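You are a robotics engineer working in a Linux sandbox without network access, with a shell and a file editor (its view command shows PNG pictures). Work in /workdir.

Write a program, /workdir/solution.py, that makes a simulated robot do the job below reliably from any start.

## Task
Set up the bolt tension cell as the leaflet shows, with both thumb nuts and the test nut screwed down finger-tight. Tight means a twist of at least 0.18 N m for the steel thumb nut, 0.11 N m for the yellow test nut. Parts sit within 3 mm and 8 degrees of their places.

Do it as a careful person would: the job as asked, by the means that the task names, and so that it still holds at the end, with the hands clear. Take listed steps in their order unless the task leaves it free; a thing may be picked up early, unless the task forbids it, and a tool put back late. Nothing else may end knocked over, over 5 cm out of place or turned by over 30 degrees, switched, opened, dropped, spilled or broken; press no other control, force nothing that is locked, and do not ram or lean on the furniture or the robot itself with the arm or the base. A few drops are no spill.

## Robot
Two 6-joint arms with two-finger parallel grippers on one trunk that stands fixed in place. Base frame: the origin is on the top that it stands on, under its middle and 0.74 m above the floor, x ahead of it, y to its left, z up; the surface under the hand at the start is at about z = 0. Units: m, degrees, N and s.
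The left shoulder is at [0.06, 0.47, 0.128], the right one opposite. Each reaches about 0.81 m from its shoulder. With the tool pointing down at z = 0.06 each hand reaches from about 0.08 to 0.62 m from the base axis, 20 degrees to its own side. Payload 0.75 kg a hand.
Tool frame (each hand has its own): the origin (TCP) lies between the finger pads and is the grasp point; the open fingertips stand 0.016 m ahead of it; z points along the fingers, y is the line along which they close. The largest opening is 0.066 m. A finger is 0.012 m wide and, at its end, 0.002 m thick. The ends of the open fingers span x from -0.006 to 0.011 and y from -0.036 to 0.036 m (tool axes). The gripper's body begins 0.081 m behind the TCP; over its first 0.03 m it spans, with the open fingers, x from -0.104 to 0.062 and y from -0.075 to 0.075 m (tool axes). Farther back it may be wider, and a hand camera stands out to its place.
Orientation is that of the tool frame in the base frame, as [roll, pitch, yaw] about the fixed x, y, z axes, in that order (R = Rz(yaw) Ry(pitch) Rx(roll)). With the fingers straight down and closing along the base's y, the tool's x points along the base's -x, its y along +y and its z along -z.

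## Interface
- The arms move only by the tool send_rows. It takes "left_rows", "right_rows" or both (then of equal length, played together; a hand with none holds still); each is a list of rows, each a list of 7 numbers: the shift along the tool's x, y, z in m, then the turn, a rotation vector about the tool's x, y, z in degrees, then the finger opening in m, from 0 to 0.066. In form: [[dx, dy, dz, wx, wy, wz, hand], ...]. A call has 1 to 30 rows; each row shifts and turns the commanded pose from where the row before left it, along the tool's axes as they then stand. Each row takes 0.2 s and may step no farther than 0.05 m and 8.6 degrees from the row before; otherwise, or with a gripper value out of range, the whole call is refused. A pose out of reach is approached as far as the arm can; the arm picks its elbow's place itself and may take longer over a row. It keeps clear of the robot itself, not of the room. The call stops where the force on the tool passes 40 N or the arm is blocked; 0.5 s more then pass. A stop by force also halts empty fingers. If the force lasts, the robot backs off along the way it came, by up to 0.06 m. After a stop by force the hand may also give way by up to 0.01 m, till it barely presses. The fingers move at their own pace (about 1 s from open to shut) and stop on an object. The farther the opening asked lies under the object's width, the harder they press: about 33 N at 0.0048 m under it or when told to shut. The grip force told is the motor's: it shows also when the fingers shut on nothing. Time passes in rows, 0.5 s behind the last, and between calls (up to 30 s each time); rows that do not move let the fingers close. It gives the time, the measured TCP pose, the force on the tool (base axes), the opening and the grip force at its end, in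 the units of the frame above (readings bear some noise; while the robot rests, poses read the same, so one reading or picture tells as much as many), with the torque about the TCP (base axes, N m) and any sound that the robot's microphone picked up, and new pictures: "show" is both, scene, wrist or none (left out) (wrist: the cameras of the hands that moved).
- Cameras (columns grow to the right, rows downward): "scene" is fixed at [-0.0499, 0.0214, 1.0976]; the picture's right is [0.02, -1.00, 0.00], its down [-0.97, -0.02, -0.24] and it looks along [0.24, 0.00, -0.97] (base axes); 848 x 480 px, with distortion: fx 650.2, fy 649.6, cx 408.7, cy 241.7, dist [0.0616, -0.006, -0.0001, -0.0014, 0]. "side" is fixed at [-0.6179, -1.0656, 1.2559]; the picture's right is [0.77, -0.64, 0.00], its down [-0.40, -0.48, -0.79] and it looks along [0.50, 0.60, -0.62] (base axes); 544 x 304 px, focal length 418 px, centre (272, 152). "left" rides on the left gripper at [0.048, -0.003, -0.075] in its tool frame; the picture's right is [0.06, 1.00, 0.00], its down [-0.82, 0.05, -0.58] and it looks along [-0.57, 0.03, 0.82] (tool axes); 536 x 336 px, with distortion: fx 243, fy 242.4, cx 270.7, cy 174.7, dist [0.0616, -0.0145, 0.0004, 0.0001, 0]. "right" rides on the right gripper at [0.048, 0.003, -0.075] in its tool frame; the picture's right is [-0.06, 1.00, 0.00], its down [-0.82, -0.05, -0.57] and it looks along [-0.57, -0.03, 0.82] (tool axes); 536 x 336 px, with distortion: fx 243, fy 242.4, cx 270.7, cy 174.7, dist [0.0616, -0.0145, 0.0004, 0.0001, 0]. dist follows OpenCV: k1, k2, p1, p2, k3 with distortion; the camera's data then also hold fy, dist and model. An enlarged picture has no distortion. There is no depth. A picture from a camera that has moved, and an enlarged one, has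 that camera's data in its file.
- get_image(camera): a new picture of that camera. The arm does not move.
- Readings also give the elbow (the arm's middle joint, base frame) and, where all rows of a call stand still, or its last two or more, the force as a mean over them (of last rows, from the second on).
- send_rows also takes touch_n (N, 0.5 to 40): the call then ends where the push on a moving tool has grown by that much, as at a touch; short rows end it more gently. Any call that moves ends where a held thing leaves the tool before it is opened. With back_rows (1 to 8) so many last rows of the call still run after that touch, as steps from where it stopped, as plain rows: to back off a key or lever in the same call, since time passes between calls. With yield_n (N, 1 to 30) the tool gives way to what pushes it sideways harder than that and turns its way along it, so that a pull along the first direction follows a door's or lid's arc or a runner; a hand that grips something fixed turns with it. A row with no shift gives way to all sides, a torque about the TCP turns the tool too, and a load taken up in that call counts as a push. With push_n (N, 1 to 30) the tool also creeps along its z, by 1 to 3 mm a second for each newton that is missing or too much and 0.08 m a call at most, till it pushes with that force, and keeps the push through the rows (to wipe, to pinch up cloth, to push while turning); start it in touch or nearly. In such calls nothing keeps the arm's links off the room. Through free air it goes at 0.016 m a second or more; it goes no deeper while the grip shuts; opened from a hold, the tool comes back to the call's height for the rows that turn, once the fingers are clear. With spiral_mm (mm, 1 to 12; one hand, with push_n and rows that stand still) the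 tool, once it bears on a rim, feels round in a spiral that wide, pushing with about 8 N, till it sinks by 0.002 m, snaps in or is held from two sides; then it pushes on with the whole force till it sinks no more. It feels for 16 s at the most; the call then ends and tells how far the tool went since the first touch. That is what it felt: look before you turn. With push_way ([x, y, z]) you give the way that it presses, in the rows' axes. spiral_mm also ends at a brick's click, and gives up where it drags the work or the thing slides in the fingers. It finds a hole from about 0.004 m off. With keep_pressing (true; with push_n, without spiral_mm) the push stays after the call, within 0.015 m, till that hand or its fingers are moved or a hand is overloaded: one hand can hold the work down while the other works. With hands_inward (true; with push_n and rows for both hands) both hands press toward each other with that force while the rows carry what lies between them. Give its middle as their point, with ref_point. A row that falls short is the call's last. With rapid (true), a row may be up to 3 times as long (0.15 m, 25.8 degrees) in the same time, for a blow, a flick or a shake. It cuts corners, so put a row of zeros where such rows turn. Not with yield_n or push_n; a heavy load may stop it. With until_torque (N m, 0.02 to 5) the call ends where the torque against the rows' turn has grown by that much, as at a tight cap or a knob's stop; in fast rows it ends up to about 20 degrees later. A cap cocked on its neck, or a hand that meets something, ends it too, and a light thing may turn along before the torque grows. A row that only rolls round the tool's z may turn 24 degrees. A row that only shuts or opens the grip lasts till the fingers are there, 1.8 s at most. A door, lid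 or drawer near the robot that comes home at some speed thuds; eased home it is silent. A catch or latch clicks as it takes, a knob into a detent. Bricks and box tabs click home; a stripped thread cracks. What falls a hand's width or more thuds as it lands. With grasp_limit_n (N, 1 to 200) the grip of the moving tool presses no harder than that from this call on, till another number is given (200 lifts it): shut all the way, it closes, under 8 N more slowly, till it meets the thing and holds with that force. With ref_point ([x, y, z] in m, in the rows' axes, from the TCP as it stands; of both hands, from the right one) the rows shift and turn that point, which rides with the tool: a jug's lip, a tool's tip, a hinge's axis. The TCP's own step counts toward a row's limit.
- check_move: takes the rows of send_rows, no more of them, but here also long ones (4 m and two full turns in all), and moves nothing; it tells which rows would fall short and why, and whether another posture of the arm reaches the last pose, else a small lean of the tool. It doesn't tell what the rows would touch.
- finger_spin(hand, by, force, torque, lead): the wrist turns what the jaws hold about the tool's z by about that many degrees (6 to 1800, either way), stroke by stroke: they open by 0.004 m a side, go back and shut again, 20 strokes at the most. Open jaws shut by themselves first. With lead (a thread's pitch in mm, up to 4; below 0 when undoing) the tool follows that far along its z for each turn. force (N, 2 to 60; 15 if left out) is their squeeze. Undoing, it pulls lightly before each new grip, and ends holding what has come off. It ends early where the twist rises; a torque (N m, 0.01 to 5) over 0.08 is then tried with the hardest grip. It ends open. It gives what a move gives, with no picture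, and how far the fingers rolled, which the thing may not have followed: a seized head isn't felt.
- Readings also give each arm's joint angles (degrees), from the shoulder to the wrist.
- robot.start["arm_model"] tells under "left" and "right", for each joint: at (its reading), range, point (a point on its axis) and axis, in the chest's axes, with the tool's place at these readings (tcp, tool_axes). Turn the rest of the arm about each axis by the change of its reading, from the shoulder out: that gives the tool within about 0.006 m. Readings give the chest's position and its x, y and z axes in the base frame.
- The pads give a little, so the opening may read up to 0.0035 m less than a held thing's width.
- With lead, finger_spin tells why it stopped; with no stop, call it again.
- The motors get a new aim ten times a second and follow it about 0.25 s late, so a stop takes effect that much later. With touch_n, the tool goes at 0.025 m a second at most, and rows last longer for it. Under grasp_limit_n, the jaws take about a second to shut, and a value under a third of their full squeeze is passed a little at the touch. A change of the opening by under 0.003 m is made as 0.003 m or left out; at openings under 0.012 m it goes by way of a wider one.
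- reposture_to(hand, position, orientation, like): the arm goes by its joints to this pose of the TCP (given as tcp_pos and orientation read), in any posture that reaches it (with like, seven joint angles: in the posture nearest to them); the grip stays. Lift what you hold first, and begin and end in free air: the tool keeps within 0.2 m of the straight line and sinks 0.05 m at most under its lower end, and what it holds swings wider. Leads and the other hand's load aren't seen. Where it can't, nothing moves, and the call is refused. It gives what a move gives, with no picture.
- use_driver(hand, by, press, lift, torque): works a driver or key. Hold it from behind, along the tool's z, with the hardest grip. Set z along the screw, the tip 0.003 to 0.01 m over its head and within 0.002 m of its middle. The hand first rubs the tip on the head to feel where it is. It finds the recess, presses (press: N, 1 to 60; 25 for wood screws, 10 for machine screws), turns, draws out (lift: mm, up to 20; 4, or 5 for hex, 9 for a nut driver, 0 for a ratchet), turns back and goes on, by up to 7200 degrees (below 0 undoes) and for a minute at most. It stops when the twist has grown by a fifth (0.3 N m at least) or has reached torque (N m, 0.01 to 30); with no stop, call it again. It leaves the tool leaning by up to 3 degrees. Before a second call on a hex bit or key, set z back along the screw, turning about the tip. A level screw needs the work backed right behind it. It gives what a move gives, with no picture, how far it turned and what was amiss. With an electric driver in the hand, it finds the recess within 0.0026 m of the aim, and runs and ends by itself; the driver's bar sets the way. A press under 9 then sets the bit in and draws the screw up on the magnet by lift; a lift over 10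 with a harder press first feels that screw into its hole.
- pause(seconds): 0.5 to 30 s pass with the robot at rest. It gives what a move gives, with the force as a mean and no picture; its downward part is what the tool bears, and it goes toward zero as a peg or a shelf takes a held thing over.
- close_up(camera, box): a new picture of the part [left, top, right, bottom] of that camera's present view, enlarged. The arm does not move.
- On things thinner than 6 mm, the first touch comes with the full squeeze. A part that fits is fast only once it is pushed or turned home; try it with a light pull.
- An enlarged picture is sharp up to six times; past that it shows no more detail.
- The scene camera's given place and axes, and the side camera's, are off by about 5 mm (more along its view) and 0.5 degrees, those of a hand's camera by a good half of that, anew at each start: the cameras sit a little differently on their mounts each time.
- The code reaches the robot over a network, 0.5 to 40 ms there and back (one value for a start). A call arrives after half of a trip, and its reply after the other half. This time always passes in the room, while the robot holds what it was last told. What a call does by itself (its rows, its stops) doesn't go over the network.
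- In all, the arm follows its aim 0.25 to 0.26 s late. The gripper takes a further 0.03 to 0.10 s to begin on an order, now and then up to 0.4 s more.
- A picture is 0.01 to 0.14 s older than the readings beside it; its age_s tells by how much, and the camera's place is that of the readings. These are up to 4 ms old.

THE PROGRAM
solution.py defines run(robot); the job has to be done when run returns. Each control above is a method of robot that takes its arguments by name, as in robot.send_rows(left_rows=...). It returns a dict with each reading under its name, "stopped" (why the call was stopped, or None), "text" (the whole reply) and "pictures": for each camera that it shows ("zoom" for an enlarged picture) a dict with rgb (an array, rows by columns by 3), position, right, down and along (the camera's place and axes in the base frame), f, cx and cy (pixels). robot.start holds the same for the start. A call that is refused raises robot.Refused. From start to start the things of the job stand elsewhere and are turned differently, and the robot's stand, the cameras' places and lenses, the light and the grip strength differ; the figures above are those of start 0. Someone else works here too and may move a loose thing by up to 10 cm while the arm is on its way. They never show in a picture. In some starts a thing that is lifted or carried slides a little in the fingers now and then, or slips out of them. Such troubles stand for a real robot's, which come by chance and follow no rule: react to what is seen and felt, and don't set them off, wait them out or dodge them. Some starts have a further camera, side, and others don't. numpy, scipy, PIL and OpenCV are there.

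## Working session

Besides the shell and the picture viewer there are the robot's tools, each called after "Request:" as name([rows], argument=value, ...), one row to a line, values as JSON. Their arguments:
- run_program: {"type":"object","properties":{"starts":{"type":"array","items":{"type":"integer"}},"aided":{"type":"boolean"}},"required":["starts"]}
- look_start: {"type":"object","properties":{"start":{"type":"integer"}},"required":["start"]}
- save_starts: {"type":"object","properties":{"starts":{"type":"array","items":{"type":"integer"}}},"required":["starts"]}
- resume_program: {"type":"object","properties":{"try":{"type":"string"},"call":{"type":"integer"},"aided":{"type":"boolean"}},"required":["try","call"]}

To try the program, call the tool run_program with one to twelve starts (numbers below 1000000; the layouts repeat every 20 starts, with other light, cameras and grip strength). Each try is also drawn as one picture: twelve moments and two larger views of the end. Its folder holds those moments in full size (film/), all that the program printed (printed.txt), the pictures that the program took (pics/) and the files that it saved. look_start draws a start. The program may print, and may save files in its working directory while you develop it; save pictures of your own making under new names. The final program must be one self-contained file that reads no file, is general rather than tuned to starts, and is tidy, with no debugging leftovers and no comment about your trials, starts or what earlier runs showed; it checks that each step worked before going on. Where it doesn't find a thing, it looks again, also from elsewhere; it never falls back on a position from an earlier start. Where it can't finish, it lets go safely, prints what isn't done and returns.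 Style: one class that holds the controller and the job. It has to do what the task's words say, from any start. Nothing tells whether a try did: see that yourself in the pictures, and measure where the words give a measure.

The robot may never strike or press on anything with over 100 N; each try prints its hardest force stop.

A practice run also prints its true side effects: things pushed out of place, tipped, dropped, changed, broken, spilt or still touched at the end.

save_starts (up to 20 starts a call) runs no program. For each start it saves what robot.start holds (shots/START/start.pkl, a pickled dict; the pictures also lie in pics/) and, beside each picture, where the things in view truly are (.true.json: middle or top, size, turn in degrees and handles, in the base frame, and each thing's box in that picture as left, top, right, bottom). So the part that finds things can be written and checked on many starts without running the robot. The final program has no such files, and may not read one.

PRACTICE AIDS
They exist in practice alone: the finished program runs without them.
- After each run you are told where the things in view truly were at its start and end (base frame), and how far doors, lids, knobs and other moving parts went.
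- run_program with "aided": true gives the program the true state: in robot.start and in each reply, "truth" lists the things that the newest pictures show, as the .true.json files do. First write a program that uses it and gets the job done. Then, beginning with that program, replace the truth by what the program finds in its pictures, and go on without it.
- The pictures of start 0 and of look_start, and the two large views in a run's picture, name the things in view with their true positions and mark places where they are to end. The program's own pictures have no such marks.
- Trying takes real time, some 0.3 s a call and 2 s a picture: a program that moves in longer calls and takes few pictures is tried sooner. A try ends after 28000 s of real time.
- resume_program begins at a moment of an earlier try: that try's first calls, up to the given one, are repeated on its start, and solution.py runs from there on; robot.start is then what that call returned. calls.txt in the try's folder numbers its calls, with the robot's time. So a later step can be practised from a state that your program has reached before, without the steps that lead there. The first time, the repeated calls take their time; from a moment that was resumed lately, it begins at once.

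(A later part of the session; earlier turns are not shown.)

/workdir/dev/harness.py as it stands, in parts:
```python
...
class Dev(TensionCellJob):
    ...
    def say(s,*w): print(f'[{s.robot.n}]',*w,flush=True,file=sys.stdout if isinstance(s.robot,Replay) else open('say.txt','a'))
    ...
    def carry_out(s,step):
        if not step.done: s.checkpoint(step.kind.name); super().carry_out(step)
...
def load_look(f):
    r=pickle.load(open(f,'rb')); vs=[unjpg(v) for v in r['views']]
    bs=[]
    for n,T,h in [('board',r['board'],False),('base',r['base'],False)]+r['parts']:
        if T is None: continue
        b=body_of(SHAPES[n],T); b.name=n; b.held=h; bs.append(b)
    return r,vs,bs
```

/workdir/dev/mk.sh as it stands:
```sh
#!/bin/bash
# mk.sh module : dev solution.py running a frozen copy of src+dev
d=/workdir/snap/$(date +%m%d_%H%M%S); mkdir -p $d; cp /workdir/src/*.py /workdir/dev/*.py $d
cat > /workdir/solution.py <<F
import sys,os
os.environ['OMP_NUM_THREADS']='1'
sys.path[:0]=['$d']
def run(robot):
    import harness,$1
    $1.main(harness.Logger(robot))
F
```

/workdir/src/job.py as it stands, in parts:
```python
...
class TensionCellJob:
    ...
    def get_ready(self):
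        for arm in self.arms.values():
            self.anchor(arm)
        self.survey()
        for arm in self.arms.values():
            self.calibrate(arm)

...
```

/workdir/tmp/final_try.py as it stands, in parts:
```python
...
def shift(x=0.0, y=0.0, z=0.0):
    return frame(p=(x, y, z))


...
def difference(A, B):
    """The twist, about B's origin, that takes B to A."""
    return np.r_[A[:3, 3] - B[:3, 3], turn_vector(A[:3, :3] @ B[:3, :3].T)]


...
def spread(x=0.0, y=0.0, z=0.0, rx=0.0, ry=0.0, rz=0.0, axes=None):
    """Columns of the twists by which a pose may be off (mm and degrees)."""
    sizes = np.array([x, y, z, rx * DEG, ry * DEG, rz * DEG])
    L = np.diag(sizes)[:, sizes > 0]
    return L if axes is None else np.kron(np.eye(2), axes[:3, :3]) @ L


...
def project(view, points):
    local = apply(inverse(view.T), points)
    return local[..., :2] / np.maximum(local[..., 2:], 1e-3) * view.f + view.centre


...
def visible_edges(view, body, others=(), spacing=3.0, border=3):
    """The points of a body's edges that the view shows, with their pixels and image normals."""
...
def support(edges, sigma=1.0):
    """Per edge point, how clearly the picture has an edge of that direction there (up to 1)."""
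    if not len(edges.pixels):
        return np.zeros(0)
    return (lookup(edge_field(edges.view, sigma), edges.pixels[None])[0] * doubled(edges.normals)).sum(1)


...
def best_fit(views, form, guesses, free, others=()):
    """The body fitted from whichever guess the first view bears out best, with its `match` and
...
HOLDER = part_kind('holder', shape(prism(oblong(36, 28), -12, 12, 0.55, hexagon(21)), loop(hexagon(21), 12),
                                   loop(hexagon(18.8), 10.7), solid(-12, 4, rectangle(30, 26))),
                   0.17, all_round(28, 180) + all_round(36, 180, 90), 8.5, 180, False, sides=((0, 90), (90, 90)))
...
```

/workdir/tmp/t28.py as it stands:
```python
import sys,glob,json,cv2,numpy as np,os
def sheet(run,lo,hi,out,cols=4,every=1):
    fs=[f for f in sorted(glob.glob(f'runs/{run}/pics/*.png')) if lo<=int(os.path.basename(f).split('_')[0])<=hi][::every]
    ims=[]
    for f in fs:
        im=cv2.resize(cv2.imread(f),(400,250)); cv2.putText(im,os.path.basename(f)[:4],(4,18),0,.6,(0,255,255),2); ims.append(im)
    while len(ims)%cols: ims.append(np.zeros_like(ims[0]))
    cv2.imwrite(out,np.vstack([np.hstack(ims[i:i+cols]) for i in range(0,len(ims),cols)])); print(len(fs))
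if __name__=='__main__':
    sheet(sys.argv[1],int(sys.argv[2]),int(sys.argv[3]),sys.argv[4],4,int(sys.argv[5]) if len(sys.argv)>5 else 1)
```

```bash
cd /workdir; cat runs/030_start303/printed.txt | tail -5; ls runs/030_start303 runs/030_start303/pics | head -20; ls runs/030_start303/pics | wc -l; for s in 301 302 303 305 307 308 309 310 312 313 316 319; do echo $s $(ls runs/030_start$s/pics | grep scene | tr '\n' ' '); done; ./py tmp/t28.py 030_start303 120 330 tmp/b.png 6
```

```text
The cell is built and its three nuts are tight.
runs/030_start303:
calls.txt
film
film.png
pics
printed.txt
solution.py

runs/030_start303/pics:
000_left.json
000_left.png
000_right.json
000_right.png
000_scene.json
000_scene.png
000_side.json
000_side.png
007_scene.json
007_scene.png
008_zoom.json
694
301 000_scene.json 000_scene.png 007_scene.json 007_scene.png
302 000_scene.json 000_scene.png 006_scene.json 006_scene.png 653_scene.json 653_scene.png
303 000_scene.json 000_scene.png 007_scene.json 007_scene.png
305 000_scene.json 000_scene.png 007_scene.json 007_scene.png
307 000_scene.json 000_scene.png 007_scene.json 007_scene.png
308 000_scene.json 000_scene.png 007_scene.json 007_scene.png
309 000_scene.json 000_scene.png 007_scene.json 007_scene.png 179_scene.json 179_scene.png
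310 000_scene.json 000_scene.png 007_scene.json 007_scene.png 318_scene.json 318_scene.png
312 000_scene.json 000_scene.png 007_scene.json 007_scene.png
313 000_scene.json 000_scene.png 007_scene.json 007_scene.png
316 000_scene.json 000_scene.png 007_scene.json 007_scene.png
319 000_scene.json 000_scene.png 006_scene.json 006_scene.png 180_scene.json 180_scene.png
14
```

```bash
cd /workdir && ./py tmp/t28.py 030_start303 200 440 tmp/b.png 3; cat > tmp/t39.py <<'E'
import glob,os,cv2,numpy as np,json
rows=[]
for s,n in ((302,653),(309,179),(310,318),(319,180)):
    d=f'runs/030_start{s}/pics/'
    fs=[f for f in sorted(glob.glob(d+'*_zoom.png')) if int(os.path.basename(f).split('_')[0])<n][-4:]
    sc=sorted(glob.glob(d+'*_scene.png'))[-1]
    ims=[]
    for f in fs+[sc]:
        im=cv2.resize(cv2.imread(f),(360,225)); cv2.putText(im,f'{s} '+os.path.basename(f)[:3],(4,18),0,.6,(0,255,255),2); ims.append(im)
    rows.append(np.hstack(ims))
cv2.imwrite('tmp/a.png',np.vstack(rows))
E
./py tmp/t39.py
```

```text
34
```

View /workdir/tmp/b.png

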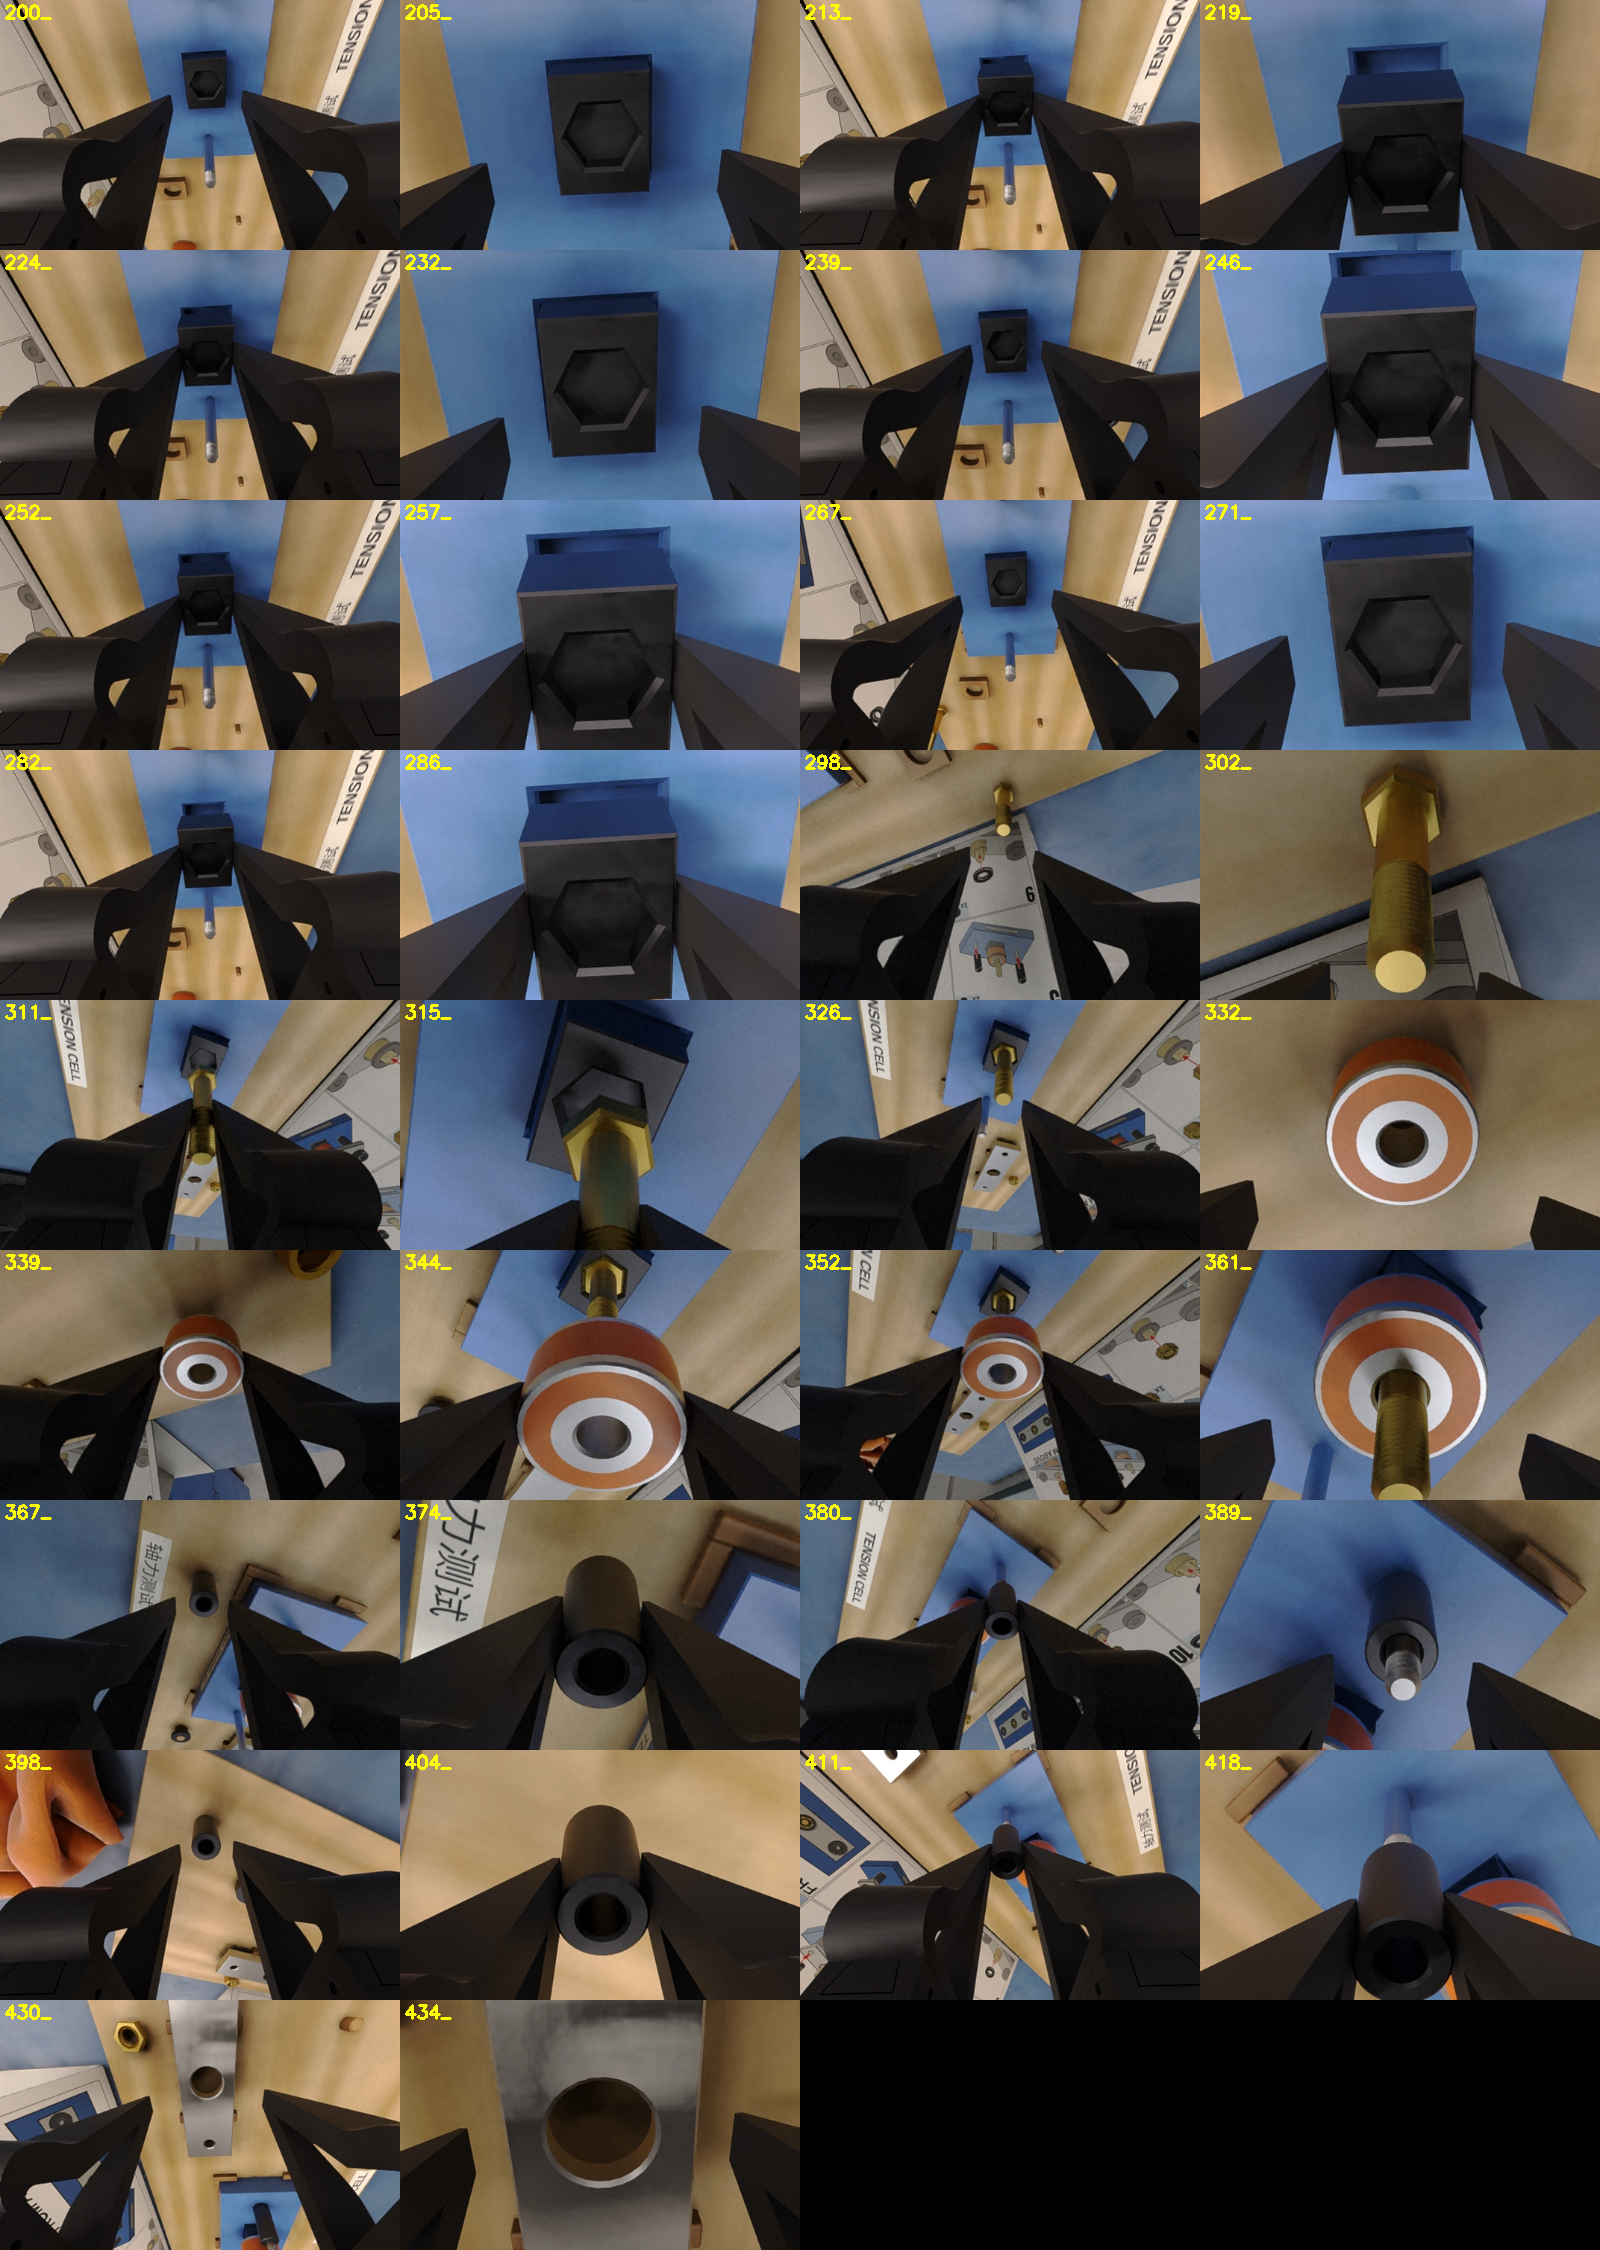

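View /workdir/tmp/a.png

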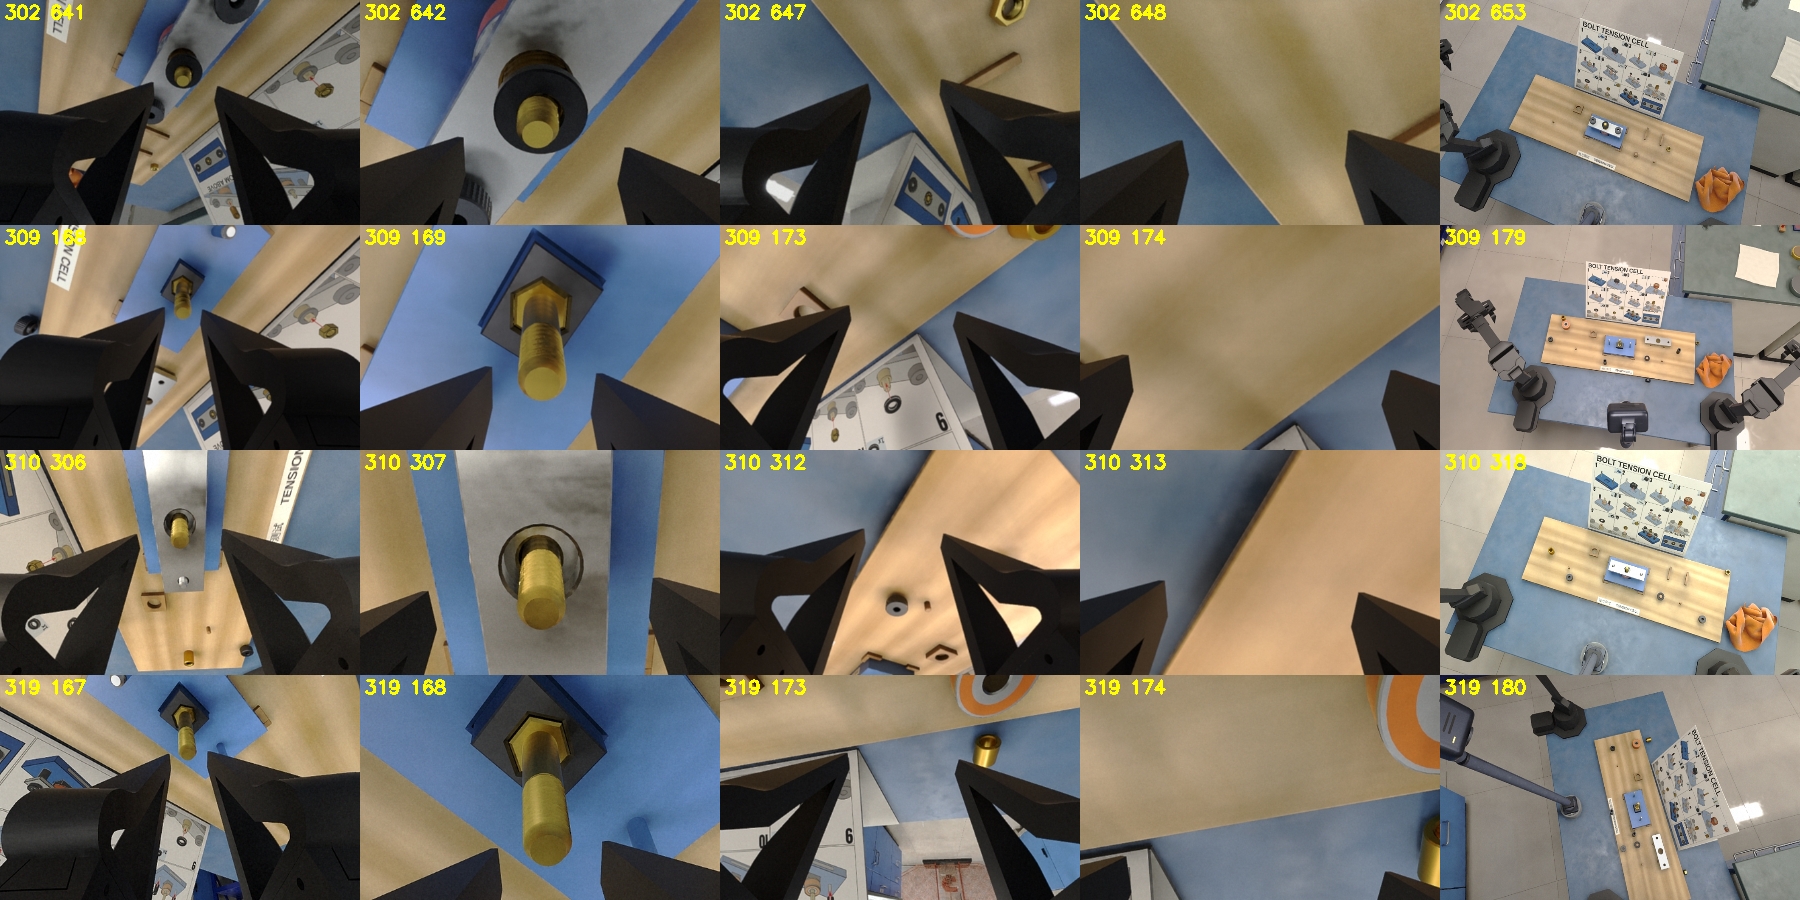

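```bash
cd /workdir && cat > dev/first.py <<'E'
"""only the first step"""
from harness import *
def main(robot):
    j=Dev(robot)
    try:
        j.get_ready()
        for s in j.steps[:1]: j.carry_out(s)
    except Exception:
        j.say(traceback.format_exc()); raise
    finally: j.say('END t',robot.last.get('time'),'cpu %.0f'%time.process_time())
E
dev/mk.sh first; ./py tmp/t28.py 030_start303 60 200 tmp/b.png 3; grep -h "released holder" runs/02[2-9]_*/say.txt | awk '{$1="";print}' | tr -d '[]' | awk '{printf "%s %s %s %s %s\n",$3,$4,$5,$6,$7}' | sort -k3 -n | (head -5; echo ...; tail -8)
```

```text
24
30.25 -102.98 23.79 0. -0.07
-90.9 -105.18 23.98 -0. -0.08
-269.31 -75.3 24.05 0.01 0.06
-91.26 -106.33 24.11 -0.01 -0.24
-0.4 -0.1 35.91 0.01 -0.01
...
```

Request:
run_program(starts=[303])

```text
start 303: the program ran to its end; ended at 321 s after 219 calls; force stops 0; side effects: none; picture: runs/031_start303/film.png
truly, at the start (base frame, m): bolt head holder middle [0.193, -0.027, 0.024], turned 88.0 degrees; yellow test bolt middle [0.42, 0.163, 0.046], turned -161.0 degrees; load cell ring middle [0.365, 0.286, 0.023], turned 18.0 degrees; cell spacer sleeve middle [0.232, 0.029, 0.031], turned -40.0 degrees; cell spacer sleeve middle [0.224, -0.384, 0.031], turned -50.0 degrees; bearing plate middle [0.365, -0.235, 0.025], turned -90.0 degrees; brass bolt bush middle [0.342, 0.349, 0.024], turned 26.0 degrees; hardened washer middle [0.27, -0.185, 0.023], turned -90.0 degrees; steel thumb nut middle [0.295, 0.362, 0.02], turned 126.0 degrees; steel thumb nut middle [0.259, -0.327, 0.02], turned -42.0 degrees; yellow test nut middle [0.415, -0.266, 0.017], turned -95.0 degrees; tension cell base middle [0.31, -0.035, 0.05], turned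 -90.0 degrees; tension cell work board middle [0.31, -0.035, 0.013], turned -90.0 degrees; tension cell leaflet middle [0.545, -0.035, 0.133], turned -90.0 degrees
truly, at the end (base frame, m): bolt head holder middle [0.31, -0.035, 0.036], turned 90.0 degrees; yellow test bolt middle [0.42, 0.163, 0.046], turned -161.0 degrees; load cell ring middle [0.365, 0.286, 0.023], turned 18.0 degrees; cell spacer sleeve middle [0.232, 0.029, 0.031], turned -39.0 degrees; cell spacer sleeve middle [0.224, -0.384, 0.031], turned -50.0 degrees; bearing plate middle [0.365, -0.235, 0.025], turned -90.0 degrees; brass bolt bush middle [0.342, 0.349, 0.024], turned 26.0 degrees; hardened washer middle [0.27, -0.185, 0.023], turned -90.0 degrees; steel thumb nut middle [0.295, 0.362, 0.02], turned 126.0 degrees; steel thumb nut middle [0.259, -0.327, 0.02], turned -42.0 degrees; yellow test nut middle [0.415, -0.266, 0.017], turned -95.0 degrees; tension cell base middle [0.31, -0.035, 0.05], turned -90.0 degrees; tension cell work board middle [0.31, -0.035, 0.013], turned -90.0 degrees; tension cell leaflet middle [0.545, -0.035, 0.133], turned -90.0 degrees
```

```bash
cd /workdir && cp final_030.py solution.py; grep -v -E "blob|creep" runs/031_start303/say.txt | cut -c1-165 | sed -n 12,140p
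```

```text
[85]  found holder [194.3  -29.06  24.  ] 0 0.57
[94] mount [ 5.09  1.04 -2.55 -0.02 -0.03  0.1 ] (0.927711661897123, 506)
[96]   look left 0.8 958 [ 2.21 -4.7  -3.7   1.66 -2.63 -0.66] [0.21 0.13 0.13 0.04 0.08 0.03]
[99]   look left 0.79 1244 [-0.1   0.83  0.24  0.23  0.03 -0.01] [0.21 0.13 0.15 0.04 0.06 0.04]
[102]   look left 0.78 635 [ 0.28 -0.71  0.04 -0.36 -0.24  0.08] [0.3  0.28 0.19 0.09 0.09 0.06]
[105]   look left 0.83 420 [ 0.37  0.96 -0.38  0.03  0.18 -0.09] [0.45 0.4  0.24 0.11 0.16 0.08]
[108]   look left 0.9 522 [0.17 0.76 0.2  0.49 0.05 0.14] [0.34 0.4  0.35 0.09 0.12 0.06]
[111]   look left 0.79 1270 [-0.08  0.42 -0.54  0.11 -0.04 -0.07] [0.14 0.11 0.16 0.05 0.05 0.04]
[120] mount [ 3.33 -1.63 -3.05  0.28 -0.16  0.05] (0.8912280928613286, 510)
[122]   look right 0.86 946 [-2.78  5.26  0.31  2.44 -0.58 -2.86] [0.22 0.16 0.18 0.05 0.08 0.04]
[125]   look right 0.81 1349 [ 0.01 -0.64 -0.05 -0.25 -0.07 -0.05] [0.21 0.14 0.16 0.04 0.06 0.04]
[128]   look right 0.89 719 [ 0.47  0.2   0.75  0.31 -0.21 -0.06] [0.41 0.33 0.21 0.08 0.12 0.07]
[131]   look right 0.82 639 [-0.91 -1.57 -0.16 -0.35  0.08  0.04] [0.76 0.68 0.35 0.16 0.23 0.13]
[134]   look right 0.87 573 [ 0.97 -1.66  0.21 -0.3  -0.27  0.1 ] [0.33 0.43 0.33 0.09 0.11 0.06]
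[137]   look right 0.77 1254 [-0.15  0.29 -0.34  0.07  0.15  0.14] [0.14 0.11 0.17 0.04 0.05 0.04]
[137] == checkpoint holder t 230.3 cpu 135
[137] plan holder direct right 0.05 [ 73.11  27.1   87.51   0.    65.39 -15.42] [ 59.92  33.64  73.78   0.    72.58 -30.08] [311.59 -37.13  36.  ]
[141]   look right 0.82 1597 [-0.34 -0.26  0.36  0.02 -0.03 -0.03] [0.09 0.12 0.11 0.09 0.06 0.03]
[141]   inspect holder 0.76 [ 0.    0.   -0.02 -0.   -0.02 -0.01]
[141]   rival 0.76 15.0 15.0 0
[144]   look right 0.81 1717 [ 0.1   0.19  0.07 -0.1   0.01  0.01] [0.06 0.11 0.09 0.09 0.06 0.03]
[144]   inspect holder 0.75 [ 0.    0.   -0.01 -0.   -0.01 -0.  ]
[145]  grasp miss [-0.03  0.49  0.5   0.23  0.15  0.12]
[146]  width 27.7 28
[149]   held 0.7 [-0.1  -0.08  0.12 -0.01  0.04  0.06]
[149]   look right 0.89 437 [ 0.17 -0.15  0.04 -0.01 -0.11  0.05] [0.07 0.11 0.12 0.1  0.07 0.03]
[153]   held 0.74 [-0.    0.   -0.01  0.01 -0.02 -0.01]
[153]   look right 0.83 954 [ 0.08  0.11 -0.07 -0.07 -0.07 -0.14] [0.04 0.06 0.05 0.05 0.04 0.03]
[156]   held 0.72 [ 0.04  0.01 -0.14 -0.01 -0.06  0.02]
[156]   look right 0.81 831 [ 0.25 -0.2  -0.16  0.06 -0.06  0.06] [0.03 0.04 0.04 0.06 0.03 0.03]
[157]   dipped [-0.42 -0.55 -1.36 -0.03  0.12  0.22]
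[158]   pressed [ 0.01 -0.32 -0.16  0.08  0.04 -0.2 ] [-0.6, -1.5, 9.1]
[163]   look right 0.8 1936 [-0.09  0.06  0.03 -0.03 -0.04 -0.04] [0.04 0.05 0.04 0.05 0.03 0.03]
[163]   inspect holder 0.71 [-0.   -0.    0.01 -0.    0.    0.  ]
[163]  released holder [  1.62  -0.04  38.21  -4.08  -0.91 179.71]
[163] plan holder direct right 0.06 [ 60.61  34.77  71.4   -1.83  75.81 -28.66] [ 59.92  33.64  73.78   0.    72.58 -30.08] [311.59 -37.13  36.  ]
[167]   look right 0.8 1840 [-0.13 -0.22  0.    0.07  0.06 -0.05] [0.05 0.06 0.05 0.04 0.04 0.03]
[167]   inspect holder 0.72 [ 0.01  0.    0.   -0.   -0.02  0.  ]
[167]   rival 0.71 13.3 13.3 3
[170]   look right 0.79 1971 [ 0.04  0.23 -0.04 -0.16 -0.05  0.  ] [0.03 0.03 0.05 0.05 0.03 0.03]
[170]   inspect holder 0.73 [-0.    0.01 -0.01  0.02 -0.   -0.  ]
[171]  grasp miss [-0.51  0.1   0.66 -0.02  0.12 -0.02]
[172]  width 27.7 28
[175]   held 0.73 [-0.31 -0.07  0.54  0.18 -0.23  0.19]
[175]   look right 0.82 861 [ 0.09 -0.07  0.3  -0.   -0.12  0.02] [0.04 0.05 0.04 0.06 0.03 0.04]
[179]   held 0.74 [-0.05  0.02  0.05 -0.04 -0.01 -0.  ]
[179]   look right 0.83 944 [ 0.04  0.02 -0.14 -0.03  0.03 -0.03] [0.04 0.06 0.05 0.05 0.03 0.03]
[182]   held 0.73 [ 0.06 -0.01 -0.17  0.02 -0.07  0.02]
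[182]   look right 0.83 841 [-0.06 -0.   -0.34  0.03 -0.02  0.03] [0.03 0.04 0.04 0.06 0.03 0.03]
[185]   held 0.72 [-0.01  0.01  0.03 -0.05 -0.01 -0.02]
[185]   look right 0.82 839 [ 0.21 -0.02  0.34 -0.01  0.03 -0.01] [0.03 0.04 0.04 0.05 0.03 0.03]
[186]   dipped [ 0.45 -0.15 -2.64 -0.14 -0.1  -0.13]
[187]   pressed [-0.29 -0.28 -0.03  0.05  0.09  0.24] [0.6, 0.2, 12.0]
[192]   look right 0.8 1861 [-0.24 -0.03  0.1   0.05 -0.08 -0.05] [0.05 0.05 0.04 0.05 0.04 0.03]
[192]   inspect holder 0.7 [  0.05  -0.26   0.44  -4.27   9.69 179.49]
[192]  released holder [ 2.    0.09 38.91  1.58 -3.35 -0.3 ]
[192] plan holder direct right 0.07 [ 61.1   34.83  71.22  -3.08  76.15 -27.8 ] [ 59.92  33.64  73.78   0.    72.58 -30.08] [311.59 -37.13  36.  ]
[196]   look right 0.81 1844 [ 0.07 -0.02 -0.3  -0.03  0.02 -0.05] [0.05 0.09 0.05 0.04 0.04 0.03]
[196]   inspect holder 0.73 [-0.  0.  0.  0.  0.  0.]
[196]   rival 0.73 13.7 13.7 3
[199]   look right 0.79 1961 [-0.23  0.28  0.04 -0.03 -0.01  0.06] [0.03 0.03 0.05 0.05 0.03 0.03]
[199]   inspect holder 0.74 [-0.    0.02 -0.03  0.04  0.03  0.01]
[201]  grasp miss [-0.08 -0.06  1.14  0.27  0.05  0.05]
[202]  width 27.7 28
[205]   held 0.75 [-0.4  -0.03  0.34 -0.1  -0.15 -0.15]
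[205]   look right 0.83 872 [ 0.17 -0.22  0.32 -0.01 -0.1  -0.02] [0.04 0.04 0.04 0.05 0.03 0.04]
[209]   held 0.75 [-0.02  0.    0.03 -0.02 -0.01 -0.  ]
[209]   look right 0.83 960 [-0.    0.11 -0.34  0.06  0.03 -0.05] [0.05 0.06 0.05 0.05 0.03 0.03]
[212]   held 0.72 [ 0.04  0.01 -0.15 -0.03 -0.07  0.02]
[212]   look right 0.81 833 [-0.06  0.04  0.06 -0.02  0.02  0.08] [0.03 0.04 0.04 0.06 0.03 0.04]
[213]   dipped [-0.51 -0.31 -1.26 -0.22  0.13  0.16]
[214]   pressed [-0.67 -0.16 -0.24 -0.11  0.04 -0.06] [0.2, 1.1, 9.4]
[219]   look right 0.81 1975 [ 0.2  -0.13  0.17 -0.06 -0.04 -0.09] [0.04 0.05 0.04 0.05 0.03 0.03]
[219]   inspect holder 0.73 [ 0.   -0.03  0.06 -0.06 -0.03 -0.01]
[219]   resting 0.7 [-0.26  1.2  -2.01  2.41  0.76  0.04]
[219]  released holder [ 0.1  -0.24 36.    0.03 -0.05 -0.23]
[219] END t 320.4 cpu 148
```

```bash
cd /workdir && cat > tmp/t40.py <<'E'
from harness import *
run='031_start303'
ims=[]
for n in (163,192,219):
    r,vs,bs=load_look(f'runs/{run}/log/look_{n:04d}.pkl')
    v=vs[1]
    i=[k for k,p in enumerate(r['parts']) if p[0]=='holder'][0]
    h=[b for b in bs if b.shape is HOLDER.shape][0]; others=[b for b in bs if b is not h]
    seat=r['base']@shift(0,0,36)
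    rest=best_fit(vs,HOLDER.shape,[seat],spread(1,1,.05,.1,.1,3),others)
    free=best_fit(vs,HOLDER.shape,[seat],spread(1.5,1.5,1.5,2,2,3),others)
    print(n,'rest',round(rest.match,3),difference(rest.T,seat)*K,'free',round(free.match,3),difference(free.T,seat)*K)
    g=np.clip((v.rgb/255.)**.55*255,0,255).astype(np.uint8)
    for b in (None,rest,free):
        im=cv2.resize(g,None,fx=2,fy=2,interpolation=cv2.INTER_CUBIC)
        if b is not None:
            e=visible_edges(v,b,others); s=support(e)
            for p,q in zip(e.pixels,s): cv2.circle(im,tuple(int(x) for x in (p+.5)*2-.5),1,(0,255,0) if q>.5 else (255,0,0),-1)
        c=(project(v,seat[:3,3]+8*Z)*2).astype(int)
        ims.append(im[max(c[1]-260,0):max(c[1]-260,0)+520,c[0]-230:c[0]+230])
ims=[cv2.resize(i,(460,520)) for i in ims]
cv2.imwrite('tmp/a.png',np.vstack([np.hstack(ims[i:i+3]) for i in (0,3,6)])[...,::-1])
E
./py tmp/t40.py
```

```text
163 rest 0.704 [-0.36 -0.31 -0.02 -0.04 -0.01 -0.22] free 0.708 [-0.05 -1.58  2.14 -2.54 -0.49 -0.2 ]
192 rest 0.705 [-0.36 -0.3  -0.02 -0.03 -0.02  0.16] free 0.71 [ 0.01 -1.6   2.23 -2.57 -0.89  0.04]
219 rest 0.695 [-0.25 -0.1  -0.   -0.05 -0.02 -0.23] free 0.722 [ 0.04 -1.28  1.98 -2.41 -0.88 -0.29]
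```

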